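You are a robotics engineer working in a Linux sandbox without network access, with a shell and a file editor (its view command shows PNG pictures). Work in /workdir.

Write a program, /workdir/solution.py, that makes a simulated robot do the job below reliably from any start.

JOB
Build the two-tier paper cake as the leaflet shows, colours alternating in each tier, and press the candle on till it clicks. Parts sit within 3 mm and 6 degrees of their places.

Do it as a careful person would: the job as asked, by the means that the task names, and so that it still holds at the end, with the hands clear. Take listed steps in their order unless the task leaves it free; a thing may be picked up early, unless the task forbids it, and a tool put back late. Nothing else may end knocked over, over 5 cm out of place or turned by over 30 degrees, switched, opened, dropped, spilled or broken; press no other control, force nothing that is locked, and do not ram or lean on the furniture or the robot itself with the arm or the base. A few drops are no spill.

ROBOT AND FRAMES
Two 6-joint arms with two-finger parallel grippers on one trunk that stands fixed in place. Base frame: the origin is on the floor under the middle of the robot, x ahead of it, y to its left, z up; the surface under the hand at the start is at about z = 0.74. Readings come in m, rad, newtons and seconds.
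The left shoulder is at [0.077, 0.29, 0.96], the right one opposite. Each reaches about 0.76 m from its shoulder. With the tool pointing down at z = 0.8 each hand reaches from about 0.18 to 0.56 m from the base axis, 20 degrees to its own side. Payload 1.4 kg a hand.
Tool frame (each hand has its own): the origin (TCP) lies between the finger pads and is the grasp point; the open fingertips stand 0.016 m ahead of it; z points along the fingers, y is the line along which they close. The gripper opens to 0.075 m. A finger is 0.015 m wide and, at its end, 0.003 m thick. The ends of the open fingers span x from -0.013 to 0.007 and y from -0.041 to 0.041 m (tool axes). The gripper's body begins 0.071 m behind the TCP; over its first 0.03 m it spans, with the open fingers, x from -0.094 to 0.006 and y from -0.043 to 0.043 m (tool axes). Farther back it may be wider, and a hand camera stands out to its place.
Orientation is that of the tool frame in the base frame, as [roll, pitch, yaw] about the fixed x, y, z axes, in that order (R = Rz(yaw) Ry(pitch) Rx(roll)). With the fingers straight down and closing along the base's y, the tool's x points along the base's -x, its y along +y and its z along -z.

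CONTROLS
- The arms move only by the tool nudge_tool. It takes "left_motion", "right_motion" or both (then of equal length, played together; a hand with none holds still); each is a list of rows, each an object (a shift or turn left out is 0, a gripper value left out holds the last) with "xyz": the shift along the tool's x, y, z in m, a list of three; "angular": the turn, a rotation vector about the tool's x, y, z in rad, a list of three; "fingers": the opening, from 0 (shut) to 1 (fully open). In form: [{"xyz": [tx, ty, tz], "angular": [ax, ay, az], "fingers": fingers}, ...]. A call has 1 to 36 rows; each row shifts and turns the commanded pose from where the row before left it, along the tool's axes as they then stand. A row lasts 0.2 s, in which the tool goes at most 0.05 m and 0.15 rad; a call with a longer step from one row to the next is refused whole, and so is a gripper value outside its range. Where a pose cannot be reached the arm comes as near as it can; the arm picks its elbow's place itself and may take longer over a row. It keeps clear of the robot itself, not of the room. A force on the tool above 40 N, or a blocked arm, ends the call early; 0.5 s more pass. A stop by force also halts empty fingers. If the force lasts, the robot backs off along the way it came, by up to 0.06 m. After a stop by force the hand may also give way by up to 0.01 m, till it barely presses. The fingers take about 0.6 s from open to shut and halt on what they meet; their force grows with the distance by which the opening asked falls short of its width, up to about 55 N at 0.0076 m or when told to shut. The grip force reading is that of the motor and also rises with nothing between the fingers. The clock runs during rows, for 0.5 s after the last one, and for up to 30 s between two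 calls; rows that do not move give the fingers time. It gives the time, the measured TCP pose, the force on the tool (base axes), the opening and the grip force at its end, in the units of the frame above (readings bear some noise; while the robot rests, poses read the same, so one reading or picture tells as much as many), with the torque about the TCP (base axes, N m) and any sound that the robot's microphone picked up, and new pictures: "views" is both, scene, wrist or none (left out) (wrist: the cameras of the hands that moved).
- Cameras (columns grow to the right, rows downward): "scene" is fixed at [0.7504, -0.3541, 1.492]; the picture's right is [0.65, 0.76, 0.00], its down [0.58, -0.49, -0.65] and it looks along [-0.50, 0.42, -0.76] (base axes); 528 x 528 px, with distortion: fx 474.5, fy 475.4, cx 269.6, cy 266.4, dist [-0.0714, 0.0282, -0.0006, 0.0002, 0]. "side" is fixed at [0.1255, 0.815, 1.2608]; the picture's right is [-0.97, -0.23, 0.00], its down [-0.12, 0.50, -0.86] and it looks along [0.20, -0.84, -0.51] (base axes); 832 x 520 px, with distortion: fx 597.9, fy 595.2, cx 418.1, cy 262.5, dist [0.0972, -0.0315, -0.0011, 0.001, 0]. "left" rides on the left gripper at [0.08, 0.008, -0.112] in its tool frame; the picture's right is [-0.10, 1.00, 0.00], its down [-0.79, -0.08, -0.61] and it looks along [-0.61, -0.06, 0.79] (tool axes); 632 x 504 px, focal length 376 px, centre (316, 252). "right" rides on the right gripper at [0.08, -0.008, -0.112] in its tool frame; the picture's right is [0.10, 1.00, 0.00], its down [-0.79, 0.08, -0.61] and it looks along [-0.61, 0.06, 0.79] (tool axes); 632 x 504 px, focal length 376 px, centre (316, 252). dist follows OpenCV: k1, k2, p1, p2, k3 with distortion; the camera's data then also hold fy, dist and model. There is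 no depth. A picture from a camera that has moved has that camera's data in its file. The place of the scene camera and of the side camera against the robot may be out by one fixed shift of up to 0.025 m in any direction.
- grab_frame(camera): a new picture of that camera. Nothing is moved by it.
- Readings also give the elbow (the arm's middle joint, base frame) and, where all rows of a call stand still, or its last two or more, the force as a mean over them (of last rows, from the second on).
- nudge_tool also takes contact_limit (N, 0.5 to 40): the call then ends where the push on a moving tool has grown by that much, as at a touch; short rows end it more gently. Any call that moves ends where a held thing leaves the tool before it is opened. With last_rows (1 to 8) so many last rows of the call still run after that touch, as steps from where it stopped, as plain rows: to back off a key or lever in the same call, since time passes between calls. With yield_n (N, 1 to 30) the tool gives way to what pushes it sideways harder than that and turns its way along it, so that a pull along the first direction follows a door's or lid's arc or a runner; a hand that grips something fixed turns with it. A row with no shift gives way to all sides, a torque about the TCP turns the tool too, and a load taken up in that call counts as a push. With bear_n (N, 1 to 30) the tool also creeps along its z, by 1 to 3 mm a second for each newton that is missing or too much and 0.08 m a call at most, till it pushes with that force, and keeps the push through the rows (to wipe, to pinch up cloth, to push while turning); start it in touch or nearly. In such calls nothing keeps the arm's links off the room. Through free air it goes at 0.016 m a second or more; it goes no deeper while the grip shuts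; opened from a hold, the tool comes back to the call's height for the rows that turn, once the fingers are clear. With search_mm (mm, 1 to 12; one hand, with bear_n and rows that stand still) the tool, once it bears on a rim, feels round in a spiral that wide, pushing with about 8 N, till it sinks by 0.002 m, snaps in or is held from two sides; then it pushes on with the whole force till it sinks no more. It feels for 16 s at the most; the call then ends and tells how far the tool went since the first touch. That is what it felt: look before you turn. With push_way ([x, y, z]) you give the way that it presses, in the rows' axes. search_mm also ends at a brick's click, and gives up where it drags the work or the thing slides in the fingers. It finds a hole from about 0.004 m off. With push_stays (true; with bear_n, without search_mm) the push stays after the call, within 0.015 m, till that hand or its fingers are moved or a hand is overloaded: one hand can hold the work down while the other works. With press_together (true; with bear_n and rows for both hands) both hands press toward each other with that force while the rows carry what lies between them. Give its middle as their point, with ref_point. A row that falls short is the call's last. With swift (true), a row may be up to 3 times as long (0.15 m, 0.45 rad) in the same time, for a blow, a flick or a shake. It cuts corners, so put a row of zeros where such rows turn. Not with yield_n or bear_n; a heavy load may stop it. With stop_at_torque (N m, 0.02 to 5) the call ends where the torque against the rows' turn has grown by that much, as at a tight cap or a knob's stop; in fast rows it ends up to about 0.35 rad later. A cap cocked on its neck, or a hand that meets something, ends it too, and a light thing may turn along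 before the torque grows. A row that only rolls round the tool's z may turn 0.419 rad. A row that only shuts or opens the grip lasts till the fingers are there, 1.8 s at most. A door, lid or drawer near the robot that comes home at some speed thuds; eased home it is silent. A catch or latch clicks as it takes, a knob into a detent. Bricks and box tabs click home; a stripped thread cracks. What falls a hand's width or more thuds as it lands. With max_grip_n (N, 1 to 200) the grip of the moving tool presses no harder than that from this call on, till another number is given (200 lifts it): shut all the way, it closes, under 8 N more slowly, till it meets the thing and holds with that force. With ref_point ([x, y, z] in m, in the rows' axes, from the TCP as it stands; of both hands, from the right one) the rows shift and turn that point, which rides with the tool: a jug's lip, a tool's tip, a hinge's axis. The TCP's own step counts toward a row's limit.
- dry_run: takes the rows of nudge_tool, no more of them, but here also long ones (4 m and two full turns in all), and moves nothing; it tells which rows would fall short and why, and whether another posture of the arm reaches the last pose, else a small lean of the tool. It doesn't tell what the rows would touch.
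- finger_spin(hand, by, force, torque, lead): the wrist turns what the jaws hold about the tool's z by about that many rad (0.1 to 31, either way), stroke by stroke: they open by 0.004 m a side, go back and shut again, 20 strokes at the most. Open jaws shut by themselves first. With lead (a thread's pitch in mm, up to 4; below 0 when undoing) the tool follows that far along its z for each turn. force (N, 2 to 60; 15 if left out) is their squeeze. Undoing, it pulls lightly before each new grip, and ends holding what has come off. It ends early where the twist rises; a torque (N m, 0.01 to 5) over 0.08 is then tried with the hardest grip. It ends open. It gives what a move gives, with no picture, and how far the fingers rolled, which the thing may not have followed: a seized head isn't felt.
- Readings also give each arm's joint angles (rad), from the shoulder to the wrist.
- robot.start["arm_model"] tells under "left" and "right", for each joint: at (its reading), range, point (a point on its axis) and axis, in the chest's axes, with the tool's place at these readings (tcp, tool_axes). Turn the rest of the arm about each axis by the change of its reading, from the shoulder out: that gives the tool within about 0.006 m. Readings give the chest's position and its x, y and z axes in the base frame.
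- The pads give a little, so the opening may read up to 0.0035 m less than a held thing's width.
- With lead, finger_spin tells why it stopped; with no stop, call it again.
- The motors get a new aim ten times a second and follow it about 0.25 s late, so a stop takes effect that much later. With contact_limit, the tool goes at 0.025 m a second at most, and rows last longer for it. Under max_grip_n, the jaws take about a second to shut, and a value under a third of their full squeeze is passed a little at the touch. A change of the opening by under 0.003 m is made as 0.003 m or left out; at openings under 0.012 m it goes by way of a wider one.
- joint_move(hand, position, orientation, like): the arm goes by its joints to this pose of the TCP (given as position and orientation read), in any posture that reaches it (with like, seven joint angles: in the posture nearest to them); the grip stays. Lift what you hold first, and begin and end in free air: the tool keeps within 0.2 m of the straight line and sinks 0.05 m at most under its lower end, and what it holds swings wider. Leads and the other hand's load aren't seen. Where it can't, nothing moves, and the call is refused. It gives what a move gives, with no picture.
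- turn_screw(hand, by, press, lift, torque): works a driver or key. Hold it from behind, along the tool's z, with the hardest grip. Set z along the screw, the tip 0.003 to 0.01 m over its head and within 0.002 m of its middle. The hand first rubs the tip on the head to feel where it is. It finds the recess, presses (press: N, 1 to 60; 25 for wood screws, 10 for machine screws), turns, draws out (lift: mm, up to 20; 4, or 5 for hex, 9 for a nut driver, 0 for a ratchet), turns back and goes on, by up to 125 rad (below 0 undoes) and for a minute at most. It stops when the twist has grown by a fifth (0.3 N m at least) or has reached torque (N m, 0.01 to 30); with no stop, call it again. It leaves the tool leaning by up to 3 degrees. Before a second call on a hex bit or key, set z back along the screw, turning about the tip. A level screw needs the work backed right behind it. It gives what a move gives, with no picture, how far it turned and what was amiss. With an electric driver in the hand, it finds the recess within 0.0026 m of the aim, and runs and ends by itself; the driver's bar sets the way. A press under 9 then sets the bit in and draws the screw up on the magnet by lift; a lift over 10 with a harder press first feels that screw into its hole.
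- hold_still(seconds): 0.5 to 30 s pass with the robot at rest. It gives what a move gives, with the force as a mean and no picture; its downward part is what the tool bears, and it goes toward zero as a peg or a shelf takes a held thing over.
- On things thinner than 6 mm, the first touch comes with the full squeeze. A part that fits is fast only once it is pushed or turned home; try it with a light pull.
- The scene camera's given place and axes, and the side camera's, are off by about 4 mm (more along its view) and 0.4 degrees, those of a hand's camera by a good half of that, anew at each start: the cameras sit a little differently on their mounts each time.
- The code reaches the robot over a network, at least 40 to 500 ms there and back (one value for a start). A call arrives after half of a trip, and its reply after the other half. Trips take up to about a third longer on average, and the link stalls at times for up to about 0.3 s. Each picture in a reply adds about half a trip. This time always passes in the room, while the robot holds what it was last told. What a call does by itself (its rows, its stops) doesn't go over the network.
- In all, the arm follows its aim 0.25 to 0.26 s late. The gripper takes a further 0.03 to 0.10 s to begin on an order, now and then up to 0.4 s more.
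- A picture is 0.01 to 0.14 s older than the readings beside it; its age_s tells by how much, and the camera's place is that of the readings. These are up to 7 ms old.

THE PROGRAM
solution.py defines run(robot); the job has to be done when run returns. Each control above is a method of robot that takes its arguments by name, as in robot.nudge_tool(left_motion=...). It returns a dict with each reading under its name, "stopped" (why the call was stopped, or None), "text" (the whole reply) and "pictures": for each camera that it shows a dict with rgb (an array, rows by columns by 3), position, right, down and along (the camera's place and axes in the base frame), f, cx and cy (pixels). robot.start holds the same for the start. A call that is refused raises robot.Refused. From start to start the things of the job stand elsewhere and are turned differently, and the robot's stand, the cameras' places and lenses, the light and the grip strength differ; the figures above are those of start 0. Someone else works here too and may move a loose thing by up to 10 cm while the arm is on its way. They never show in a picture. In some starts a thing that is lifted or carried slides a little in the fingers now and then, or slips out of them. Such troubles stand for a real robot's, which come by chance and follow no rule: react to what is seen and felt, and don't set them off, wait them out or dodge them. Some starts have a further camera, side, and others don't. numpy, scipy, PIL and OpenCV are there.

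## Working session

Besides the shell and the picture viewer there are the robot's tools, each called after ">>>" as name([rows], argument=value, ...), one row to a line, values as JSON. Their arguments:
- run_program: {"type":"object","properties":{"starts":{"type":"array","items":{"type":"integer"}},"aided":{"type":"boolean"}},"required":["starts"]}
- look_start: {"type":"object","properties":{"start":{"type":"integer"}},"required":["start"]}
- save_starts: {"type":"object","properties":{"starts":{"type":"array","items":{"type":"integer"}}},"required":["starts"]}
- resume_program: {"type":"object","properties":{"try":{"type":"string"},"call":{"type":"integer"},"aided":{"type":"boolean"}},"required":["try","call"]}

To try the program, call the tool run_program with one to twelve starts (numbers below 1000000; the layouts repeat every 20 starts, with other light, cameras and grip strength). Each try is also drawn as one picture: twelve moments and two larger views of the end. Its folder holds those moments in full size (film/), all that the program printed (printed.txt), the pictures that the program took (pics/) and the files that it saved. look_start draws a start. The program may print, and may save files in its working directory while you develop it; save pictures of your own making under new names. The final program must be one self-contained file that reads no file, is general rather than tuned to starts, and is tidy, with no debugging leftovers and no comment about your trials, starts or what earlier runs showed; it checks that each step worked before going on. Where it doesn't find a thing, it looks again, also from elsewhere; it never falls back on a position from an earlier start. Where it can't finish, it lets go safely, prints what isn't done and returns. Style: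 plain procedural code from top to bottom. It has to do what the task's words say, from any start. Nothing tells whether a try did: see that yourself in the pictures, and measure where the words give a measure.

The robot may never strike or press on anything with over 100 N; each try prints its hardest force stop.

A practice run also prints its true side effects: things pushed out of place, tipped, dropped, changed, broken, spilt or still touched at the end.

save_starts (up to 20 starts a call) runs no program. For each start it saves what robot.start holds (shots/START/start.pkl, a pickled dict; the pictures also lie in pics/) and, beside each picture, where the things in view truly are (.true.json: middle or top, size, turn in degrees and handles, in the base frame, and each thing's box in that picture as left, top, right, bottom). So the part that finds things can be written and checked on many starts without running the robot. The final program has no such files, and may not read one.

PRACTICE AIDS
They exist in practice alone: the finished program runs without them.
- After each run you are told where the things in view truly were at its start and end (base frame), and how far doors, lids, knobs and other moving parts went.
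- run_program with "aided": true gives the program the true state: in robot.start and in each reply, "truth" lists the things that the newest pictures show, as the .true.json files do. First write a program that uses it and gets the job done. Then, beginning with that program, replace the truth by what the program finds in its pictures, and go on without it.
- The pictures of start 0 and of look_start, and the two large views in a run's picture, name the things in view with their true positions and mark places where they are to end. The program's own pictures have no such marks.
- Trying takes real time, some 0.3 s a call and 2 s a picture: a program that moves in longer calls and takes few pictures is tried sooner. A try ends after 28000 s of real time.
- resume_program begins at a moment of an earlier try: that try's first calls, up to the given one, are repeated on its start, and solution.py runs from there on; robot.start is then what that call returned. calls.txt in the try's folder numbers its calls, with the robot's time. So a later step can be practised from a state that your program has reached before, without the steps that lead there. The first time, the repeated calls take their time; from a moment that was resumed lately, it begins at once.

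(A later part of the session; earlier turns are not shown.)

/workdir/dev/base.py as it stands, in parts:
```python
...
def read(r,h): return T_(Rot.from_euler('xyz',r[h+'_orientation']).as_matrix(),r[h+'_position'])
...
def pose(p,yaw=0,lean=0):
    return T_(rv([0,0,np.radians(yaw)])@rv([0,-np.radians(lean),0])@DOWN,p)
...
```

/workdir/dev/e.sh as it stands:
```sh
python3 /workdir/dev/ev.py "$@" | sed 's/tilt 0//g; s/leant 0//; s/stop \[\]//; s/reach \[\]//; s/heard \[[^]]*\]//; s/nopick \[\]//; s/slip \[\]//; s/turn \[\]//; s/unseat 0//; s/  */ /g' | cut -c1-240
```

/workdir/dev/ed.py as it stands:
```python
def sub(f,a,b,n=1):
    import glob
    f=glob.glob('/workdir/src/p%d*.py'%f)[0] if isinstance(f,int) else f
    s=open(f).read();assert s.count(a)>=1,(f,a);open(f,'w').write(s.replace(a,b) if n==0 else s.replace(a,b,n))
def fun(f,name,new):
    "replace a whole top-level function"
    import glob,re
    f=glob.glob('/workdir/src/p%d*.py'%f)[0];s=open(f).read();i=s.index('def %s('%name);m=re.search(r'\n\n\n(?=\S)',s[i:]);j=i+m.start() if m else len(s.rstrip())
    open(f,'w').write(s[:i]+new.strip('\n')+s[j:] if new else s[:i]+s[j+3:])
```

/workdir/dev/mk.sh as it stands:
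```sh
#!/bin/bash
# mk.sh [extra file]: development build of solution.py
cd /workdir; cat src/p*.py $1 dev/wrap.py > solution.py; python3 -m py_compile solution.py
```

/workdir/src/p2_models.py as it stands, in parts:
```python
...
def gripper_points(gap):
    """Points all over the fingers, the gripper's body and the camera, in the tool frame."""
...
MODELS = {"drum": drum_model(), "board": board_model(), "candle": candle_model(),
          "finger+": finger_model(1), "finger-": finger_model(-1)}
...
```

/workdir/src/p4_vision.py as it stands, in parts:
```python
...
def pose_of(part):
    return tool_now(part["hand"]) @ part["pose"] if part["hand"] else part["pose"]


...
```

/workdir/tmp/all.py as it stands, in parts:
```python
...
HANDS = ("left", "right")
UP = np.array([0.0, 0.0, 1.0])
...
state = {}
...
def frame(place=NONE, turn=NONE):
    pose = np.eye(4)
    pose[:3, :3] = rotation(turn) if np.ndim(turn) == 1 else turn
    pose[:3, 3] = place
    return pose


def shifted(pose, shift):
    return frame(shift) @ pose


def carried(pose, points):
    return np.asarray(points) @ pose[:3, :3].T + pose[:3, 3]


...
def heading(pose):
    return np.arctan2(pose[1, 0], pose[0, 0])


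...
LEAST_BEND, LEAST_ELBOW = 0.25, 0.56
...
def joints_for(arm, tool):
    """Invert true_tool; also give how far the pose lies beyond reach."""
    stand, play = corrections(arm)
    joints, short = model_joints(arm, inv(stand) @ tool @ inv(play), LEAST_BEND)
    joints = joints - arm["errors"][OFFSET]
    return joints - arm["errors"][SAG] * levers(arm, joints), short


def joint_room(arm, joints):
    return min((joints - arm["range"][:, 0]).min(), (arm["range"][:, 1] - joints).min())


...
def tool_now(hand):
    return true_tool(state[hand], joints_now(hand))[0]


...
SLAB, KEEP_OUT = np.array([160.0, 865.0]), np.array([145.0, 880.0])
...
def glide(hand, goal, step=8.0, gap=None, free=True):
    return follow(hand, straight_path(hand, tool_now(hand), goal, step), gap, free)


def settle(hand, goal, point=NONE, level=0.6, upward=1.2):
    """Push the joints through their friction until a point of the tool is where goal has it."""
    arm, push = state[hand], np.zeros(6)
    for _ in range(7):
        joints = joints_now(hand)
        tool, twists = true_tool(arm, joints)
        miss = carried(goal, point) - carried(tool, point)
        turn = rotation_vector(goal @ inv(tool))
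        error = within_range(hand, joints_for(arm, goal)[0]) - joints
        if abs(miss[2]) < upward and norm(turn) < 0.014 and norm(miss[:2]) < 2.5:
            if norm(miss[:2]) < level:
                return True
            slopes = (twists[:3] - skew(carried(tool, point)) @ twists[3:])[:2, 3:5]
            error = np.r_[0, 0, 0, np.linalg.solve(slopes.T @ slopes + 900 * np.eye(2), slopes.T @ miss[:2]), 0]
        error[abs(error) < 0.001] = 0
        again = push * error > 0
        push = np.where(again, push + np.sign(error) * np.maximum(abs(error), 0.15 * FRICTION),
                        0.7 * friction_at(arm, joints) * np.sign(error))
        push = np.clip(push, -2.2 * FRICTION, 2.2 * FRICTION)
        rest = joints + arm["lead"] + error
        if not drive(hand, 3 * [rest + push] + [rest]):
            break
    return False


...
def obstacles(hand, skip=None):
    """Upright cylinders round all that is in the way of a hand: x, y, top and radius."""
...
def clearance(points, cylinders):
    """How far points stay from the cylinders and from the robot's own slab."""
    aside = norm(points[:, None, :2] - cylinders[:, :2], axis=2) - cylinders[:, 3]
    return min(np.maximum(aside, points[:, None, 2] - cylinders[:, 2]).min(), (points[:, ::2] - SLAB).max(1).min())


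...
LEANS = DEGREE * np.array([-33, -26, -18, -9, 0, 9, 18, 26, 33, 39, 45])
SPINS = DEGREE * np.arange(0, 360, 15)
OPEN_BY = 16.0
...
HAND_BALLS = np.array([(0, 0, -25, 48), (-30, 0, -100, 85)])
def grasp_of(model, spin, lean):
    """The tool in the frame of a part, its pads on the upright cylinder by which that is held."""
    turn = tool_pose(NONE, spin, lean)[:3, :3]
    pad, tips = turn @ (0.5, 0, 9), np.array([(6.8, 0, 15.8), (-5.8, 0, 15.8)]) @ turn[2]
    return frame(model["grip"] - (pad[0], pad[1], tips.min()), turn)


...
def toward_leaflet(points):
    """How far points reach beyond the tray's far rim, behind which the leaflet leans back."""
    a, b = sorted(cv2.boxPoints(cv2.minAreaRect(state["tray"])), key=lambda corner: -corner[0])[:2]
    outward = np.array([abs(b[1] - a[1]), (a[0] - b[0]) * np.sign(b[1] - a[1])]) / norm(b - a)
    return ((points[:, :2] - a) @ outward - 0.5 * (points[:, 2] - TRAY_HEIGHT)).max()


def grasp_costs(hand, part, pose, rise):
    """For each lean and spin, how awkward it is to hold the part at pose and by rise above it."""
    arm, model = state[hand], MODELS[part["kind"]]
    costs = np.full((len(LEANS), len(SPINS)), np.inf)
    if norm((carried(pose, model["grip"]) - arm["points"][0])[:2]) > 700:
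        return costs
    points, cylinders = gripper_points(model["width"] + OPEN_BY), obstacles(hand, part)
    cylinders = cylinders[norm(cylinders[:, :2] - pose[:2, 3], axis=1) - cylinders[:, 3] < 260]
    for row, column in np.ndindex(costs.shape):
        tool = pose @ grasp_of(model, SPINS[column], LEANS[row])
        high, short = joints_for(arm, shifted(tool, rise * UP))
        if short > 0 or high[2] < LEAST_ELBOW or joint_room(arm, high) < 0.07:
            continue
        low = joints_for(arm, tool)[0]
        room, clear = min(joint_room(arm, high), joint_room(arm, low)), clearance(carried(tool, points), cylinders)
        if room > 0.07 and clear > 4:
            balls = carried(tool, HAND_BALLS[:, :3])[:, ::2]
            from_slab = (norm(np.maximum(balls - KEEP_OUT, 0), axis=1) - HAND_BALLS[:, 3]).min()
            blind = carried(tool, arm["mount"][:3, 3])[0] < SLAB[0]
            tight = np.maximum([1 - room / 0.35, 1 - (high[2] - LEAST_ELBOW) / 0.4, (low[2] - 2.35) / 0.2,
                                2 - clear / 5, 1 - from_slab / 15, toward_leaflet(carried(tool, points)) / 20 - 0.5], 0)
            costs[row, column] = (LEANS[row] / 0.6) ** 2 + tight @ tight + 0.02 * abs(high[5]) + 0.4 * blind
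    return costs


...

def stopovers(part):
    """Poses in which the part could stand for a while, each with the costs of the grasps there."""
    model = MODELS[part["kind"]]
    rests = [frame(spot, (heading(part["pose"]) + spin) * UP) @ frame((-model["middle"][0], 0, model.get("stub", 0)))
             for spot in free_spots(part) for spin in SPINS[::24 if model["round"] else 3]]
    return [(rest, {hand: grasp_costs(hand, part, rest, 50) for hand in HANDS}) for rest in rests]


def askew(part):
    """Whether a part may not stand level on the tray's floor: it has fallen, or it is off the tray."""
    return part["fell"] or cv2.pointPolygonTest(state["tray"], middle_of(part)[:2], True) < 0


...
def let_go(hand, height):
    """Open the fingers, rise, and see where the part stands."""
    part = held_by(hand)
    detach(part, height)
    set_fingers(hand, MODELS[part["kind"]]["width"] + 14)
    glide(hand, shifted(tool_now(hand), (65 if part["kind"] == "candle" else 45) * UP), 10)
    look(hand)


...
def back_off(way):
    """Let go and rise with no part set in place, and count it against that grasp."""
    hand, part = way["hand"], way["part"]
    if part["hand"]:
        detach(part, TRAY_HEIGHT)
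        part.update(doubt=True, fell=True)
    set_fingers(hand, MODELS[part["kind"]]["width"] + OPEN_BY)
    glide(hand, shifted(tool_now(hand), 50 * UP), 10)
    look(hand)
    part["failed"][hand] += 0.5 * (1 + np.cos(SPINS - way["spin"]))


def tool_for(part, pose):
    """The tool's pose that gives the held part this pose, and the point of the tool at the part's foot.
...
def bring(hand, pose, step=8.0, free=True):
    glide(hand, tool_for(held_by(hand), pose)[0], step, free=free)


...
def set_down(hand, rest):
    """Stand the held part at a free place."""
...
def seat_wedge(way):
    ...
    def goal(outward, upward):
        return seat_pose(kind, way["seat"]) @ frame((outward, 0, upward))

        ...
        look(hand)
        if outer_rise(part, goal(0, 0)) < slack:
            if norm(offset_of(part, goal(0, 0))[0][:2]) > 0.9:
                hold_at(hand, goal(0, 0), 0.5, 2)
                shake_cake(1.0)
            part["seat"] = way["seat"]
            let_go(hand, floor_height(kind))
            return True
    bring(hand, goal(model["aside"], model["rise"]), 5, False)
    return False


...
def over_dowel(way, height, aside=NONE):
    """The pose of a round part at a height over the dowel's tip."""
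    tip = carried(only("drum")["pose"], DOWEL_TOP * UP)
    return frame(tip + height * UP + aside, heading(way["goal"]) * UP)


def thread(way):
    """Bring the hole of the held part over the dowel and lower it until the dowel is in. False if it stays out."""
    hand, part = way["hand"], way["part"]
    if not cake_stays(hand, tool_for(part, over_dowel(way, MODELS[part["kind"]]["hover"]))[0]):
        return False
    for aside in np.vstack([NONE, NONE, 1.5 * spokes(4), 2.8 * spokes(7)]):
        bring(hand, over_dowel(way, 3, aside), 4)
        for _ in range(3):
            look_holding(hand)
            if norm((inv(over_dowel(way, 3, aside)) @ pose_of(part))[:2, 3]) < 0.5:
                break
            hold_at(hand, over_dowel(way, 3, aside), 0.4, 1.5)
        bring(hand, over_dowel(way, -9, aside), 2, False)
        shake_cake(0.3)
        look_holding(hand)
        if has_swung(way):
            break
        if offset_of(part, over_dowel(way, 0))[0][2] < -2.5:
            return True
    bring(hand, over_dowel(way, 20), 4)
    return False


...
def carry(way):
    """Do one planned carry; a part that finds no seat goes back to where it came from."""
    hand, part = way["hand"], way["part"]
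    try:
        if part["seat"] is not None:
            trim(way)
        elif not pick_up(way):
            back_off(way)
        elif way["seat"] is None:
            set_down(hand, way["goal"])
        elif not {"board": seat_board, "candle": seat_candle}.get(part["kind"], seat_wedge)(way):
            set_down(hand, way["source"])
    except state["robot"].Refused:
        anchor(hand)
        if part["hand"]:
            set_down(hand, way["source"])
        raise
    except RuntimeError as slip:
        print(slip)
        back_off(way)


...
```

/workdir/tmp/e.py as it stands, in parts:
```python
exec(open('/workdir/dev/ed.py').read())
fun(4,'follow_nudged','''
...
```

```bash
cd /workdir; cat > tmp/e1.py <<'E'
exec(open('/workdir/dev/ed.py').read())
fun(6,'grasp_costs','''def tool_cost(arm, tool, rise, points, cylinders):
    """How awkward it is to have the tool, with these points on it, at a pose and by rise above it."""
    high, short = joints_for(arm, shifted(tool, rise * UP))
    if short > 0 or high[2] < LEAST_ELBOW or joint_room(arm, high) < 0.07:
        return np.inf
    low = joints_for(arm, tool)[0]
    room, clear = min(joint_room(arm, high), joint_room(arm, low)), clearance(carried(tool, points), cylinders)
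    if room < 0.07 or clear < 4:
        return np.inf
    balls = carried(tool, HAND_BALLS[:, :3])[:, ::2]
    from_slab = (norm(np.maximum(balls - KEEP_OUT, 0), axis=1) - HAND_BALLS[:, 3]).min()
    blind = carried(tool, arm["mount"][:3, 3])[0] < SLAB[0]
    tight = np.maximum([1 - room / 0.35, 1 - (high[2] - LEAST_ELBOW) / 0.4, (low[2] - 2.35) / 0.2, 2 - clear / 5,
                        1 - from_slab / 15, toward_leaflet(carried(tool, points)) / 20 - 0.5], 0)
    return (np.arccos(min(-tool[2, 2], 1)) / 0.6) ** 2 + tight @ tight + 0.02 * abs(high[5]) + 0.4 * blind


def grasp_costs(hand, part, pose, rise):
    """For each lean and spin, how awkward it is to hold the part at pose and by rise above it."""
    arm, model = state[hand], MODELS[part["kind"]]
    if norm((carried(pose, model["grip"]) - arm["points"][0])[:2]) > 700:
        return np.full((len(LEANS), len(SPINS)), np.inf)
    points, cylinders = gripper_points(model["width"] + OPEN_BY), obstacles(hand, part)
    cylinders = cylinders[norm(cylinders[:, :2] - pose[:2, 3], axis=1) - cylinders[:, 3] < 260]
    return np.array([[tool_cost(arm, pose @ grasp_of(model, spin, lean), rise, points, cylinders) for spin in SPINS]
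                     for lean in LEANS])
''')
fun(6,'stopovers','''def rests_of(part, spins):
    """Poses in which the part could stand for a while, turned by each of the spins."""
    model = MODELS[part["kind"]]
    return [frame(spot, (heading(pose_of(part)) + spin) * UP) @ frame((-model["middle"][0], 0, model.get("stub", 0)))
            for spot in free_spots(part) for spin in spins]


def stopovers(part):
    """Such poses, each with the costs of the grasps there."""
    rests = rests_of(part, SPINS[::24 if MODELS[part["kind"]]["round"] else 3])
    return [(rest, {hand: grasp_costs(hand, part, rest, 50) for hand in HANDS}) for rest in rests]


def rest_for(way):
    """Where to set down a part that found no seat: where it came from, unless that suits its hold too badly."""
    hand, part = way["hand"], way["part"]
    points, cylinders = gripper_points(MODELS[part["kind"]]["width"] + OPEN_BY), obstacles(hand)
    rests = [way["source"]] * (not askew(part)) + rests_of(part, SPINS) + [way["source"]]
    costs = [tool_cost(state[hand], tool_for(part, rest)[0], 50, points, cylinders) + (rest is not way["source"])
             for rest in rests]
    return rests[np.argmin(costs)]
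''')
sub(6,'''    rests = [way["source"]] * (not askew(part)) + rests_of(part, SPINS) + [way["source"]]
    costs = [tool_cost(state[hand], tool_for(part, rest)[0], 50, points, cylinders) + (rest is not way["source"])
             for rest in rests]
''','''    rests = [way["source"]] * (not part["fell"]) + rests_of(part, SPINS) or [way["source"]]
    costs = [tool_cost(state[hand], rest @ inv(part["pose"]), 30, points, cylinders) + (rest is not way["source"])
             for rest in rests]
''')
sub(7,'''    bring(hand, goal(model["aside"], model["rise"]), 5, False)
    return False''','''    lift(hand, 50)
    return False''')
sub(7,'''    bring(hand, over_dowel(way, 20), 4)
    return False''','''    lift(hand, 25)
    return False''')
sub(7,'''    glide(hand, shifted(tool_now(hand), (65 if part["kind"] == "candle" else 45) * UP), 10)
''','''    lift(hand, 65 if part["kind"] == "candle" else 45)
''')
sub(7,'''    glide(hand, shifted(tool_now(hand), 50 * UP), 10)
''','''    lift(hand, 50)
''')
sub(5,'''def settle(''','''def lift(hand, height):
    glide(hand, shifted(tool_now(hand), height * UP), 10)


def settle(''')
sub(7,'''(way):
            set_down(hand, way["source"])
''','''(way):
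            set_down(hand, rest_for(way))
''')
sub(7,'''            set_down(hand, way["source"])
        raise''','''            set_down(hand, rest_for(way))
        raise''')
E
python3 tmp/e1.py; bash dev/mk.sh; grep -n "source" src/p7*.py | head
```

```text
195:    shift, turn = offset_of(way["part"], way["source"])
```

>>> run_program(starts=[270,246,281,282,285,287,288,291,293,294,299,300], aided=true)

```text
start 270: the program ran to its end; ended at 1073 s after 542 calls; force stops 0; side effects: none; picture: runs/035_start270/film.png
truly, at the start (base frame, m): gold cake drum middle [0.385, 0.097, 0.804], turned -90.0 degrees; large pink cake wedge middle [0.265, 0.265, 0.772], turned 0.0 degrees; large brown cake wedge middle [0.269, 0.345, 0.772], turned 180.0 degrees; large pink cake wedge middle [0.364, 0.345, 0.772], turned 0.0 degrees; large brown cake wedge middle [0.266, 0.425, 0.772], turned 0.0 degrees; large pink cake wedge middle [0.367, 0.425, 0.772], turned 180.0 degrees; large brown cake wedge middle [0.367, 0.265, 0.772], turned 180.0 degrees; large pink cake wedge middle [0.461, 0.264, 0.772], turned 0.0 degrees; large brown cake wedge middle [0.465, 0.344, 0.772], turned 180.0 degrees; small tier board middle [0.432, -0.203, 0.778], turned -90.0 degrees; small yellow cake wedge middle [0.261, -0.075, 0.768], turned 9.0 degrees; small white cake wedge middle [0.261, -0.155, 0.768], turned -7.0 degrees; small yellow cake wedge middle [0.331, -0.075, 0.768], turned -11.0 degrees; small white cake wedge middle [0.261, -0.235, 0.768], turned 6.0 degrees; small yellow cake wedge middle [0.331, -0.236, 0.768], turned 12.0 degrees; small white cake wedge middle [0.331, -0.155, 0.768], turned -4.0 degrees
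truly, at the end (base frame, m): gold cake drum middle [0.384, 0.097, 0.804], turned -90.0 degrees; large pink cake wedge middle [0.383, 0.146, 0.784], turned 91.0 degrees; large brown cake wedge middle [0.348, 0.132, 0.784], turned 136.0 degrees; large pink cake wedge middle [0.384, 0.047, 0.784], turned -90.0 degrees; large brown cake wedge middle [0.418, 0.132, 0.784], turned 45.0 degrees; large pink cake wedge middle [0.334, 0.097, 0.784], turned -180.0 degrees; large brown cake wedge middle [0.419, 0.062, 0.784], turned -45.0 degrees; large pink cake wedge middle [0.434, 0.096, 0.784], turned 0.0 degrees; large brown cake wedge middle [0.349, 0.062, 0.784], turned -136.0 degrees; small tier board middle [0.384, 0.096, 0.823], turned 1.0 degrees; small yellow cake wedge middle [0.411, 0.113, 0.824], turned 31.0 degrees; small white cake wedge middle [0.411, 0.08, 0.824], turned -29.0 degrees; small yellow cake wedge middle [0.384, 0.065, 0.824], turned -90.0 degrees; small white cake wedge middle [0.357, 0.08, 0.824], turned -149.0 degrees; small yellow cake wedge middle [0.357, 0.112, 0.824], turned 150.0 degrees; small white cake wedge middle [0.383, 0.127, 0.824], turned 90.0 degrees
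The cake is built and the candle is on.
calls 542 cpu 146

start 246: the program ran to its end; ended at 1520 s after 760 calls; force stops 0; side effects: none; picture: runs/035_start246/film.png
truly, at the start (base frame, m): gold cake drum middle [0.441, 0.109, 0.804], turned -107.0 degrees; large pink cake wedge middle [0.373, 0.281, 0.772], turned -1.0 degrees; large brown cake wedge middle [0.377, 0.361, 0.772], turned 179.0 degrees; large pink cake wedge middle [0.472, 0.36, 0.772], turned -1.0 degrees; large brown cake wedge middle [0.375, 0.441, 0.772], turned -1.0 degrees; large pink cake wedge middle [0.476, 0.44, 0.772], turned 179.0 degrees; large brown cake wedge middle [0.475, 0.28, 0.772], turned 179.0 degrees; large pink cake wedge middle [0.569, 0.279, 0.772], turned -1.0 degrees; large brown cake wedge middle [0.573, 0.359, 0.772], turned 179.0 degrees; small tier board middle [0.536, -0.188, 0.778], turned -91.0 degrees; small yellow cake wedge middle [0.367, -0.059, 0.768], turned 8.0 degrees; small white cake wedge middle [0.366, -0.138, 0.768], turned -8.0 degrees; small yellow cake wedge middle [0.437, -0.059, 0.768], turned -12.0 degrees; small white cake wedge middle [0.365, -0.219, 0.768], turned 5.0 degrees; small yellow cake wedge middle [0.435, -0.254, 0.768], turned -80.0 degrees; small white cake wedge middle [0.436, -0.139, 0.768], turned -5.0 degrees
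truly, at the end (base frame, m): gold cake drum middle [0.441, 0.108, 0.804], turned -107.0 degrees; large pink cake wedge middle [0.439, 0.059, 0.784], turned -91.0 degrees; large brown cake wedge middle [0.477, 0.143, 0.784], turned 45.0 degrees; large pink cake wedge middle [0.491, 0.108, 0.784], turned 0.0 degrees; large brown cake wedge middle [0.405, 0.074, 0.784], turned -135.0 degrees; large pink cake wedge middle [0.442, 0.158, 0.784], turned 90.0 degrees; large brown cake wedge middle [0.476, 0.074, 0.784], turned -46.0 degrees; large pink cake wedge middle [0.391, 0.108, 0.784], turned -180.0 degrees; large brown cake wedge middle [0.406, 0.143, 0.784], turned 134.0 degrees; small tier board middle [0.441, 0.109, 0.823], turned -59.0 degrees; small yellow cake wedge middle [0.468, 0.126, 0.824], turned 32.0 degrees; small white cake wedge middle [0.441, 0.141, 0.824], turned 90.0 degrees; small yellow cake wedge middle [0.414, 0.126, 0.824], turned 150.0 degrees; small white cake wedge middle [0.415, 0.093, 0.824], turned -152.0 degrees; small yellow cake wedge middle [0.442, 0.078, 0.824], turned -91.0 degrees; small white cake wedge middle [0.469, 0.094, 0.824], turned -30.0 degrees
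The cake is built and the candle is on.
calls 760 cpu 179

start 281: the program ran to its end; ended at 1074 s after 583 calls; force stops 0; side effects: none; picture: runs/035_start281/film.png
truly, at the start (base frame, m): gold cake drum middle [0.437, 0.167, 0.804], turned -114.0 degrees; large pink cake wedge middle [0.33, 0.342, 0.772], turned -2.0 degrees; large brown cake wedge middle [0.335, 0.422, 0.772], turned 178.0 degrees; large pink cake wedge middle [0.43, 0.419, 0.772], turned -2.0 degrees; large brown cake wedge middle [0.335, 0.502, 0.772], turned -2.0 degrees; large pink cake wedge middle [0.436, 0.499, 0.772], turned 178.0 degrees; large brown cake wedge middle [0.431, 0.339, 0.772], turned 178.0 degrees; large pink cake wedge middle [0.526, 0.336, 0.772], turned -2.0 degrees; large brown cake wedge middle [0.531, 0.416, 0.772], turned 178.0 degrees; small tier board middle [0.502, -0.157, 0.778], turned -49.0 degrees; small yellow cake wedge middle [0.317, 0.002, 0.768], turned 7.0 degrees; small white cake wedge middle [0.314, -0.078, 0.768], turned -9.0 degrees; small yellow cake wedge middle [0.387, 0.0, 0.768], turned -13.0 degrees; small white cake wedge middle [0.312, -0.158, 0.768], turned 4.0 degrees; small yellow cake wedge middle [0.382, -0.161, 0.768], turned 10.0 degrees; small white cake wedge middle [0.37, -0.308, 0.763], turned 79.0 degrees
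truly, at the end (base frame, m): gold cake drum middle [0.437, 0.168, 0.804], turned -114.0 degrees; large pink cake wedge middle [0.435, 0.117, 0.784], turned -92.0 degrees; large brown cake wedge middle [0.472, 0.203, 0.784], turned 43.0 degrees; large pink cake wedge middle [0.486, 0.166, 0.784], turned -1.0 degrees; large brown cake wedge middle [0.47, 0.132, 0.784], turned -47.0 degrees; large pink cake wedge middle [0.387, 0.169, 0.784], turned 178.0 degrees; large brown cake wedge middle [0.401, 0.133, 0.784], turned -137.0 degrees; large pink cake wedge middle [0.438, 0.217, 0.784], turned 88.0 degrees; large brown cake wedge middle [0.402, 0.204, 0.784], turned 134.0 degrees; small tier board middle [0.437, 0.167, 0.823], turned 54.0 degrees; small yellow cake wedge middle [0.41, 0.185, 0.824], turned 148.0 degrees; small white cake wedge middle [0.438, 0.198, 0.824], turned 89.0 degrees; small yellow cake wedge middle [0.437, 0.136, 0.824], turned -92.0 degrees; small white cake wedge middle [0.464, 0.152, 0.824], turned -32.0 degrees; small yellow cake wedge middle [0.465, 0.183, 0.824], turned 28.0 degrees; small white cake wedge middle [0.409, 0.152, 0.824], turned -152.0 degrees
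The cake is built and the candle is on.
calls 583 cpu 147

start 282: the program ran to its end; ended at 1096 s after 558 calls; force stops 0; side effects: none; picture: runs/035_start282/film.png
truly, at the start (base frame, m): gold cake drum middle [0.493, 0.075, 0.804], turned -92.0 degrees; large pink cake wedge middle [0.379, 0.247, 0.772], turned -2.0 degrees; large brown cake wedge middle [0.385, 0.327, 0.772], turned 178.0 degrees; large pink cake wedge middle [0.479, 0.324, 0.772], turned -2.0 degrees; large brown cake wedge middle [0.384, 0.407, 0.772], turned -2.0 degrees; large pink cake wedge middle [0.485, 0.404, 0.772], turned 178.0 degrees; large brown cake wedge middle [0.48, 0.244, 0.772], turned 178.0 degrees; large pink cake wedge middle [0.575, 0.24, 0.772], turned -2.0 degrees; large brown cake wedge middle [0.581, 0.32, 0.772], turned 178.0 degrees; small tier board middle [0.557, -0.247, 0.778], turned -78.0 degrees; small yellow cake wedge middle [0.364, -0.093, 0.768], turned 7.0 degrees; small white cake wedge middle [0.362, -0.172, 0.768], turned -9.0 degrees; small yellow cake wedge middle [0.434, -0.095, 0.768], turned -13.0 degrees; small white cake wedge middle [0.359, -0.253, 0.768], turned 4.0 degrees; small yellow cake wedge middle [0.429, -0.256, 0.768], turned 10.0 degrees; small white cake wedge middle [0.432, -0.175, 0.768], turned -6.0 degrees
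truly, at the end (base frame, m): gold cake drum middle [0.493, 0.075, 0.804], turned -92.0 degrees; large pink cake wedge middle [0.495, 0.124, 0.784], turned 87.0 degrees; large brown cake wedge middle [0.529, 0.109, 0.784], turned 42.0 degrees; large pink cake wedge middle [0.443, 0.078, 0.784], turned 177.0 degrees; large brown cake wedge middle [0.525, 0.038, 0.784], turned -49.0 degrees; large pink cake wedge middle [0.488, 0.025, 0.784], turned -94.0 degrees; large brown cake wedge middle [0.459, 0.113, 0.784], turned 132.0 degrees; large pink cake wedge middle [0.542, 0.072, 0.784], turned -4.0 degrees; large brown cake wedge middle [0.455, 0.042, 0.784], turned -139.0 degrees; small tier board middle [0.493, 0.076, 0.823], turned -4.0 degrees; small yellow cake wedge middle [0.467, 0.095, 0.824], turned 147.0 degrees; small white cake wedge middle [0.495, 0.107, 0.824], turned 87.0 degrees; small yellow cake wedge middle [0.521, 0.09, 0.824], turned 28.0 degrees; small white cake wedge middle [0.464, 0.063, 0.824], turned -154.0 degrees; small yellow cake wedge middle [0.491, 0.044, 0.824], turned -93.0 degrees; small white cake wedge middle [0.519, 0.058, 0.824], turned -33.0 degrees
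The cake is built and the candle is on.
calls 558 cpu 142

start 285: the program ran to its end; ended at 1094 s after 603 calls; force stops 0; side effects: none; picture: runs/035_start285/film.png
truly, at the start (base frame, m): gold cake drum middle [0.384, 0.175, 0.804], turned -17.0 degrees; large pink cake wedge middle [0.298, 0.342, 0.772], turned 2.0 degrees; large brown cake wedge middle [0.298, 0.422, 0.772], turned -178.0 degrees; large pink cake wedge middle [0.393, 0.426, 0.772], turned 2.0 degrees; large brown cake wedge middle [0.292, 0.502, 0.772], turned 2.0 degrees; large pink cake wedge middle [0.393, 0.506, 0.772], turned -178.0 degrees; large brown cake wedge middle [0.399, 0.346, 0.772], turned -178.0 degrees; large pink cake wedge middle [0.494, 0.35, 0.772], turned 2.0 degrees; large brown cake wedge middle [0.494, 0.43, 0.772], turned -178.0 degrees; small tier board middle [0.5, -0.133, 0.778], turned -11.0 degrees; small yellow cake wedge middle [0.309, 0.002, 0.768], turned 11.0 degrees; small white cake wedge middle [0.312, -0.078, 0.768], turned -5.0 degrees; small yellow cake wedge middle [0.379, 0.005, 0.768], turned -9.0 degrees; small white cake wedge middle [0.315, -0.158, 0.768], turned 8.0 degrees; small yellow cake wedge middle [0.385, -0.156, 0.768], turned 14.0 degrees; small white cake wedge middle [0.382, -0.075, 0.768], turned -2.0 degrees
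truly, at the end (base frame, m): gold cake drum middle [0.383, 0.175, 0.804], turned -17.0 degrees; large pink cake wedge middle [0.433, 0.178, 0.784], turned 2.0 degrees; large brown cake wedge middle [0.42, 0.142, 0.784], turned -43.0 degrees; large pink cake wedge middle [0.385, 0.125, 0.784], turned -88.0 degrees; large brown cake wedge middle [0.416, 0.213, 0.784], turned 48.0 degrees; large pink cake wedge middle [0.334, 0.173, 0.784], turned -178.0 degrees; large brown cake wedge middle [0.347, 0.209, 0.784], turned 138.0 degrees; large pink cake wedge middle [0.381, 0.224, 0.784], turned 93.0 degrees; large brown cake wedge middle [0.349, 0.139, 0.784], turned -133.0 degrees; small tier board middle [0.384, 0.176, 0.823], turned 35.0 degrees; small yellow cake wedge middle [0.385, 0.145, 0.824], turned -86.0 degrees; small white cake wedge middle [0.411, 0.161, 0.824], turned -26.0 degrees; small yellow cake wedge middle [0.411, 0.192, 0.824], turned 32.0 degrees; small white cake wedge middle [0.382, 0.207, 0.824], turned 93.0 degrees; small yellow cake wedge middle [0.355, 0.19, 0.824], turned 153.0 degrees; small white cake wedge middle [0.357, 0.159, 0.824], turned -146.0 degrees
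The cake is built and the candle is on.
calls 603 cpu 141

start 287: the program ran to its end; ended at 1361 s after 541 calls; force stops 0; side effects: none; picture: runs/035_start287/film.png
truly, at the start (base frame, m): gold cake drum middle [0.44, 0.098, 0.804], turned 179.0 degrees; large pink cake wedge middle [0.323, 0.292, 0.772], turned 0.0 degrees; large brown cake wedge middle [0.326, 0.372, 0.772], turned 180.0 degrees; large pink cake wedge middle [0.421, 0.371, 0.772], turned 0.0 degrees; large brown cake wedge middle [0.324, 0.452, 0.772], turned 0.0 degrees; large pink cake wedge middle [0.425, 0.451, 0.772], turned 180.0 degrees; large brown cake wedge middle [0.424, 0.291, 0.772], turned 180.0 degrees; large pink cake wedge middle [0.519, 0.291, 0.772], turned 0.0 degrees; large brown cake wedge middle [0.522, 0.371, 0.772], turned 180.0 degrees; small tier board middle [0.487, -0.177, 0.778], turned -90.0 degrees; small yellow cake wedge middle [0.317, -0.048, 0.768], turned 9.0 degrees; small white cake wedge middle [0.317, -0.128, 0.768], turned -7.0 degrees; small yellow cake wedge middle [0.387, -0.048, 0.768], turned -11.0 degrees; small white cake wedge middle [0.316, -0.208, 0.768], turned 6.0 degrees; small yellow cake wedge middle [0.386, -0.209, 0.768], turned 12.0 degrees; small white cake wedge middle [0.387, -0.128, 0.768], turned -4.0 degrees
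truly, at the end (base frame, m): gold cake drum middle [0.44, 0.098, 0.804], turned 179.0 degrees; large pink cake wedge middle [0.439, 0.048, 0.784], turned -90.0 degrees; large brown cake wedge middle [0.475, 0.064, 0.784], turned -45.0 degrees; large pink cake wedge middle [0.489, 0.099, 0.784], turned 0.0 degrees; large brown cake wedge middle [0.403, 0.064, 0.784], turned -135.0 degrees; large pink cake wedge middle [0.39, 0.099, 0.784], turned 180.0 degrees; large brown cake wedge middle [0.405, 0.134, 0.784], turned 135.0 degrees; large pink cake wedge middle [0.44, 0.148, 0.784], turned 90.0 degrees; large brown cake wedge middle [0.475, 0.133, 0.784], turned 45.0 degrees; small tier board middle [0.44, 0.098, 0.823], turned -61.0 degrees; small yellow cake wedge middle [0.414, 0.114, 0.824], turned 150.0 degrees; small white cake wedge middle [0.44, 0.129, 0.824], turned 89.0 degrees; small yellow cake wedge middle [0.468, 0.114, 0.824], turned 29.0 degrees; small white cake wedge middle [0.413, 0.083, 0.824], turned -151.0 degrees; small yellow cake wedge middle [0.44, 0.067, 0.824], turned -91.0 degrees; small white cake wedge middle [0.467, 0.082, 0.824], turned -31.0 degrees
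The cake is built and the candle is on.
calls 541 cpu 138

start 288: the program ran to its end; ended at 1089 s after 599 calls; force stops 0; side effects: none; picture: runs/035_start288/film.png
truly, at the start (base frame, m): gold cake drum middle [0.31, 0.136, 0.804], turned -173.0 degrees; large pink cake wedge middle [0.226, 0.301, 0.772], turned -1.0 degrees; large brown cake wedge middle [0.231, 0.381, 0.772], turned 179.0 degrees; large pink cake wedge middle [0.326, 0.379, 0.772], turned -1.0 degrees; large brown cake wedge middle [0.23, 0.461, 0.772], turned -1.0 degrees; large pink cake wedge middle [0.331, 0.459, 0.772], turned 179.0 degrees; large brown cake wedge middle [0.327, 0.299, 0.772], turned 179.0 degrees; large pink cake wedge middle [0.422, 0.297, 0.772], turned -1.0 degrees; large brown cake wedge middle [0.427, 0.377, 0.772], turned 179.0 degrees; small tier board middle [0.408, -0.174, 0.778], turned -85.0 degrees; small yellow cake wedge middle [0.215, -0.039, 0.768], turned 8.0 degrees; small white cake wedge middle [0.214, -0.118, 0.768], turned -8.0 degrees; small yellow cake wedge middle [0.286, -0.04, 0.768], turned -12.0 degrees; small white cake wedge middle [0.212, -0.199, 0.768], turned 5.0 degrees; small yellow cake wedge middle [0.295, -0.222, 0.768], turned 47.0 degrees; small white cake wedge middle [0.284, -0.12, 0.768], turned -5.0 degrees
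truly, at the end (base frame, m): gold cake drum middle [0.31, 0.136, 0.804], turned -173.0 degrees; large pink cake wedge middle [0.312, 0.186, 0.784], turned 89.0 degrees; large brown cake wedge middle [0.276, 0.172, 0.784], turned 134.0 degrees; large pink cake wedge middle [0.31, 0.087, 0.784], turned -91.0 degrees; large brown cake wedge middle [0.346, 0.171, 0.784], turned 45.0 degrees; large pink cake wedge middle [0.26, 0.138, 0.784], turned 179.0 degrees; large brown cake wedge middle [0.275, 0.102, 0.784], turned -136.0 degrees; large pink cake wedge middle [0.361, 0.135, 0.784], turned -1.0 degrees; large brown cake wedge middle [0.345, 0.102, 0.784], turned -46.0 degrees; small tier board middle [0.31, 0.136, 0.823], turned 66.0 degrees; small yellow cake wedge middle [0.283, 0.152, 0.824], turned 150.0 degrees; small white cake wedge middle [0.31, 0.168, 0.824], turned 92.0 degrees; small yellow cake wedge middle [0.338, 0.151, 0.824], turned 31.0 degrees; small white cake wedge middle [0.283, 0.121, 0.824], turned -151.0 degrees; small yellow cake wedge middle [0.31, 0.105, 0.824], turned -90.0 degrees; small white cake wedge middle [0.338, 0.12, 0.824], turned -30.0 degrees
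The cake is built and the candle is on.
calls 599 cpu 147

start 291: the program ran to its end; ended at 1242 s after 594 calls; force stops 0; side effects: none; picture: runs/035_start291/film.png
truly, at the start (base frame, m): gold cake drum middle [0.326, 0.06, 0.804], turned -88.0 degrees; large pink cake wedge middle [0.2, 0.223, 0.772], turned 2.0 degrees; large brown cake wedge middle [0.2, 0.303, 0.772], turned -178.0 degrees; large pink cake wedge middle [0.294, 0.307, 0.772], turned 2.0 degrees; large brown cake wedge middle [0.193, 0.383, 0.772], turned 2.0 degrees; large pink cake wedge middle [0.294, 0.387, 0.772], turned -178.0 degrees; large brown cake wedge middle [0.301, 0.227, 0.772], turned -178.0 degrees; large pink cake wedge middle [0.395, 0.231, 0.772], turned 2.0 degrees; large brown cake wedge middle [0.395, 0.311, 0.772], turned -178.0 degrees; small tier board middle [0.387, -0.238, 0.778], turned -88.0 degrees; small yellow cake wedge middle [0.211, -0.118, 0.768], turned 11.0 degrees; small white cake wedge middle [0.214, -0.197, 0.768], turned -5.0 degrees; small yellow cake wedge middle [0.281, -0.114, 0.768], turned -9.0 degrees; small white cake wedge middle [0.217, -0.277, 0.768], turned 8.0 degrees; small yellow cake wedge middle [0.287, -0.275, 0.768], turned 14.0 degrees; small white cake wedge middle [0.284, -0.194, 0.768], turned -2.0 degrees
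truly, at the end (base frame, m): gold cake drum middle [0.326, 0.06, 0.804], turned -88.0 degrees; large pink cake wedge middle [0.324, 0.109, 0.784], turned 92.0 degrees; large brown cake wedge middle [0.292, 0.024, 0.784], turned -133.0 degrees; large pink cake wedge middle [0.375, 0.062, 0.784], turned 2.0 degrees; large brown cake wedge middle [0.36, 0.096, 0.784], turned 47.0 degrees; large pink cake wedge middle [0.276, 0.058, 0.784], turned -178.0 degrees; large brown cake wedge middle [0.362, 0.027, 0.784], turned -43.0 degrees; large pink cake wedge middle [0.329, 0.01, 0.784], turned -88.0 degrees; large brown cake wedge middle [0.289, 0.094, 0.784], turned 138.0 degrees; small tier board middle [0.327, 0.06, 0.823], turned -148.0 degrees; small yellow cake wedge middle [0.327, 0.029, 0.824], turned -88.0 degrees; small white cake wedge middle [0.3, 0.044, 0.824], turned -149.0 degrees; small yellow cake wedge middle [0.354, 0.076, 0.824], turned 32.0 degrees; small white cake wedge middle [0.354, 0.046, 0.824], turned -28.0 degrees; small yellow cake wedge middle [0.298, 0.075, 0.824], turned 151.0 degrees; small white cake wedge middle [0.326, 0.091, 0.824], turned 92.0 degrees
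The cake is built, but these parts may not sit right: brown.
calls 594 cpu 158

start 293: the program ran to its end; ended at 1272 s after 662 calls; force stops 0; side effects: none; picture: runs/035_start293/film.png
truly, at the start (base frame, m): gold cake drum middle [0.55, 0.11, 0.804], turned -90.0 degrees; large pink cake wedge middle [0.43, 0.278, 0.772], turned 0.0 degrees; large brown cake wedge middle [0.433, 0.358, 0.772], turned -180.0 degrees; large pink cake wedge middle [0.528, 0.358, 0.772], turned 0.0 degrees; large brown cake wedge middle [0.43, 0.438, 0.772], turned 0.0 degrees; large pink cake wedge middle [0.531, 0.438, 0.772], turned -180.0 degrees; large brown cake wedge middle [0.532, 0.278, 0.772], turned -180.0 degrees; large pink cake wedge middle [0.626, 0.278, 0.772], turned 0.0 degrees; large brown cake wedge middle [0.629, 0.358, 0.772], turned -180.0 degrees; small tier board middle [0.622, -0.193, 0.778], turned 171.0 degrees; small yellow cake wedge middle [0.427, -0.062, 0.768], turned 9.0 degrees; small white cake wedge middle [0.427, -0.141, 0.768], turned -7.0 degrees; small yellow cake wedge middle [0.497, -0.061, 0.768], turned -11.0 degrees; small white cake wedge middle [0.427, -0.222, 0.768], turned 6.0 degrees; small yellow cake wedge middle [0.496, -0.178, 0.768], turned -148.0 degrees; small white cake wedge middle [0.657, -0.073, 0.768], turned 1.0 degrees
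truly, at the end (base frame, m): gold cake drum middle [0.55, 0.11, 0.804], turned -90.0 degrees; large pink cake wedge middle [0.55, 0.16, 0.784], turned 90.0 degrees; large brown cake wedge middle [0.585, 0.145, 0.784], turned 45.0 degrees; large pink cake wedge middle [0.501, 0.11, 0.784], turned -180.0 degrees; large brown cake wedge middle [0.585, 0.076, 0.784], turned -45.0 degrees; large pink cake wedge middle [0.551, 0.06, 0.784], turned -90.0 degrees; large brown cake wedge middle [0.516, 0.145, 0.784], turned 135.0 degrees; large pink cake wedge middle [0.6, 0.11, 0.784], turned 0.0 degrees; large brown cake wedge middle [0.515, 0.075, 0.784], turned -135.0 degrees; small tier board middle [0.55, 0.11, 0.823], turned -159.0 degrees; small yellow cake wedge middle [0.521, 0.124, 0.824], turned 152.0 degrees; small white cake wedge middle [0.578, 0.096, 0.824], turned -28.0 degrees; small yellow cake wedge middle [0.578, 0.127, 0.824], turned 33.0 degrees; small white cake wedge middle [0.524, 0.094, 0.824], turned -148.0 degrees; small yellow cake wedge middle [0.553, 0.079, 0.824], turned -87.0 degrees; small white cake wedge middle [0.549, 0.14, 0.824], turned 93.0 degrees
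The cake is built and the candle is on.
calls 662 cpu 185

start 294: the program ran to its end; ended at 6800 s after 2654 calls; force stops 0; side effects: none; picture: runs/035_start294/film.png
truly, at the start (base frame, m): gold cake drum middle [0.505, 0.076, 0.804], turned -90.0 degrees; large pink cake wedge middle [0.386, 0.245, 0.772], turned 0.0 degrees; large brown cake wedge middle [0.39, 0.325, 0.772], turned 180.0 degrees; large pink cake wedge middle [0.485, 0.324, 0.772], turned 0.0 degrees; large brown cake wedge middle [0.387, 0.405, 0.772], turned 0.0 degrees; large pink cake wedge middle [0.488, 0.404, 0.772], turned 180.0 degrees; large brown cake wedge middle [0.488, 0.244, 0.772], turned 180.0 degrees; large pink cake wedge middle [0.582, 0.244, 0.772], turned 0.0 degrees; large brown cake wedge middle [0.586, 0.324, 0.772], turned 180.0 degrees; small tier board middle [0.552, -0.224, 0.778], turned -90.0 degrees; small yellow cake wedge middle [0.381, -0.096, 0.768], turned 9.0 degrees; small white cake wedge middle [0.381, -0.175, 0.768], turned -7.0 degrees; small yellow cake wedge middle [0.451, -0.095, 0.768], turned -11.0 degrees; small white cake wedge middle [0.381, -0.255, 0.768], turned 6.0 degrees; small yellow cake wedge middle [0.451, -0.256, 0.768], turned 12.0 degrees; small white cake wedge middle [0.451, -0.175, 0.768], turned -4.0 degrees
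truly, at the end (base frame, m): gold cake drum middle [0.505, 0.076, 0.804], turned -90.0 degrees; large pink cake wedge middle [0.505, 0.027, 0.784], turned -91.0 degrees; large brown cake wedge middle [0.39, 0.325, 0.772], turned 180.0 degrees; large pink cake wedge middle [0.505, 0.126, 0.784], turned 89.0 degrees; large brown cake wedge middle [0.471, 0.041, 0.784], turned -136.0 degrees; large pink cake wedge middle [0.455, 0.077, 0.784], turned 180.0 degrees; large brown cake wedge middle [0.415, -0.08, 0.767], turned 80.0 degrees; large pink cake wedge middle [0.554, 0.076, 0.784], turned -1.0 degrees; large brown cake wedge middle [0.586, 0.324, 0.772], turned 180.0 degrees; small tier board middle [0.552, -0.224, 0.778], turned -90.0 degrees; small yellow cake wedge middle [0.365, -0.104, 0.768], turned 2.0 degrees; small white cake wedge middle [0.381, -0.175, 0.768], turned -7.0 degrees; small yellow cake wedge middle [0.455, -0.098, 0.768], turned -7.0 degrees; small white cake wedge middle [0.381, -0.255, 0.768], turned 6.0 degrees; small yellow cake wedge middle [0.451, -0.256, 0.768], turned 12.0 degrees; small white cake wedge middle [0.451, -0.175, 0.768], turned -4.0 degrees
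the brown part slipped out of the fingers
Not done, as too many carries failed. Not on the cake: brown, brown, brown, board, yellow, yellow, yellow, white, white, white, candle.
calls 2654 cpu 1931

start 299: the simulator could not run this start; take another

start 300: the simulator could not run this start; take another
```

```bash
cd /workdir; df -h /workdir | tail -1; free -g | head -2; ls -d runs/035*; bash dev/e.sh 035 2>&1 | cut -c1-200; grep -n "PLAN\|!!" runs/035_start294/trace.txt | cut -c1-130 | sed -n '5,14p'
```

```text
/dev/vda        252G   40G   42G  49% /
               total        used        free      shared  buff/cache   available
Mem:               3           0           2           0           0           3
runs/035_start246
runs/035_start270
runs/035_start281
runs/035_start282
runs/035_start285
runs/035_start287
runs/035_start288
runs/035_start291
runs/035_start293
runs/035_start294
runs/035_start299
runs/035_start300
Traceback (most recent call last):
  File "/workdir/dev/ev.py", line 19, in <module>
    tr=open(d+'/trace.txt').read();L=pickle.load(open(d+'/log.pkl','rb'));T=[r['truth'] for n,_,r in L if n=='grab_frame' and r.get('truth')]
                                                 ~~~~^^^^^^^^^^^^^^^^^^^
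FileNotFoundError: [Errno 2] No such file or directory: '/workdir/runs/035_start299/log.pkl'
035_start246 large 8/8 max 1.5mm 0.6deg small 6/6 max 2.7mm 2.9deg phase 1.5 | plans 23 relay 2 insp 7 trim 2 unseat 2 nopick ['132'] slip ['298'] est 1.7/2.7 [] OK
035_start270 large 8/8 max 1.3mm 1.2deg small 6/6 max 1.8mm 0.6deg phase 0.4 | plans 16 relay 0 insp 5 trim 0 est 1.4/1.0 [] OK
035_start281 large 8/8 max 1.7mm 0.6deg small 6/6 max 1.7mm 0.9deg phase 0.2 | plans 17 relay 1 insp 5 trim 0 est 1.6/1.1 [] OK
035_start282 large 8/8 max 2.1mm 0.5deg small 6/6 max 2.0mm 2.6deg phase -1.1 | plans 16 relay 0 insp 5 trim 0 est 1.5/1.7 [] OK
035_start285 large 8/8 max 1.5mm 0.6deg small 6/6 max 1.8mm 1.7deg phase -0.3 | plans 16 relay 0 insp 5 trim 2 est 1.2/1.3 [] OK
035_start287 large 8/8 max 1.9mm 0.4deg small 6/6 max 1.3mm 0.6deg phase -0.1 | plans 16 relay 0 insp 5 trim 1 est 1.7/0.9 [] OK
035_start288 large 8/8 max 1.7mm 1.0deg small 6/6 max 0.8mm 2.5deg phase 0.5 | plans 16 relay 0 insp 5 trim 0 est 1.5/2.0 [] OK
035_start291 large 8/8 max 1.1mm 0.7deg small 6/6 max 1.2mm 0.6deg phase -0.9 | plans 17 relay 1 insp 5 trim 0 est 7.7/14.0 [5] The cake is built, but these parts may not sit right: brown.
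035_start293 large 8/8 max 1.1mm 0.1deg small 6/6 max 1.8mm 1.0deg phase 2.9 | plans 19 relay 3 insp 5 trim 0 est 1.7/1.0 [] OK
035_start294 large 5/8 max 1.1mm 0.9deg small none | plans 50 relay 44 insp 1 trim 0 nopick ['437', '486', '541', '590', '642', '694', '748', '797', '850', '902', '951', '1004', '1058', '1108', '1157'
152: 179  317.4 PLAN left brown#5 seat 225 lean -9 spin 180 cost 0.35 cpu 1.8
164: 191  337.4 !! nudge_tool stopped in row 25 (left hand): the held thing left the tool; the commanded pose is now the measured 
288: 366  789.7 PLAN left brown#7 seat 225 lean -9 spin 75 cost 0.43 cpu 1.5
346: 432  994.9 PLAN left brown#5 seat None lean -9 spin 330 cost 3.41 cpu 9.2
385: 483 1133.6 PLAN right brown#5 seat None lean -26 spin 315 cost 3.76 cpu 8.3
424: 535 1265.3 PLAN left brown#5 seat None lean 0 spin 135 cost 4.18 cpu 8.7
463: 587 1400.7 PLAN right brown#5 seat None lean 18 spin 210 cost 3.83 cpu 8.8
502: 639 1538.5 PLAN right brown#5 seat None lean -18 spin 15 cost 4.01 cpu 8.9
541: 691 1673.3 PLAN right brown#5 seat None lean 18 spin 210 cost 4.50 cpu 9.4
580: 743 1809.6 PLAN left brown#5 seat None lean 0 spin 330 cost 4.52 cpu 9.0
```

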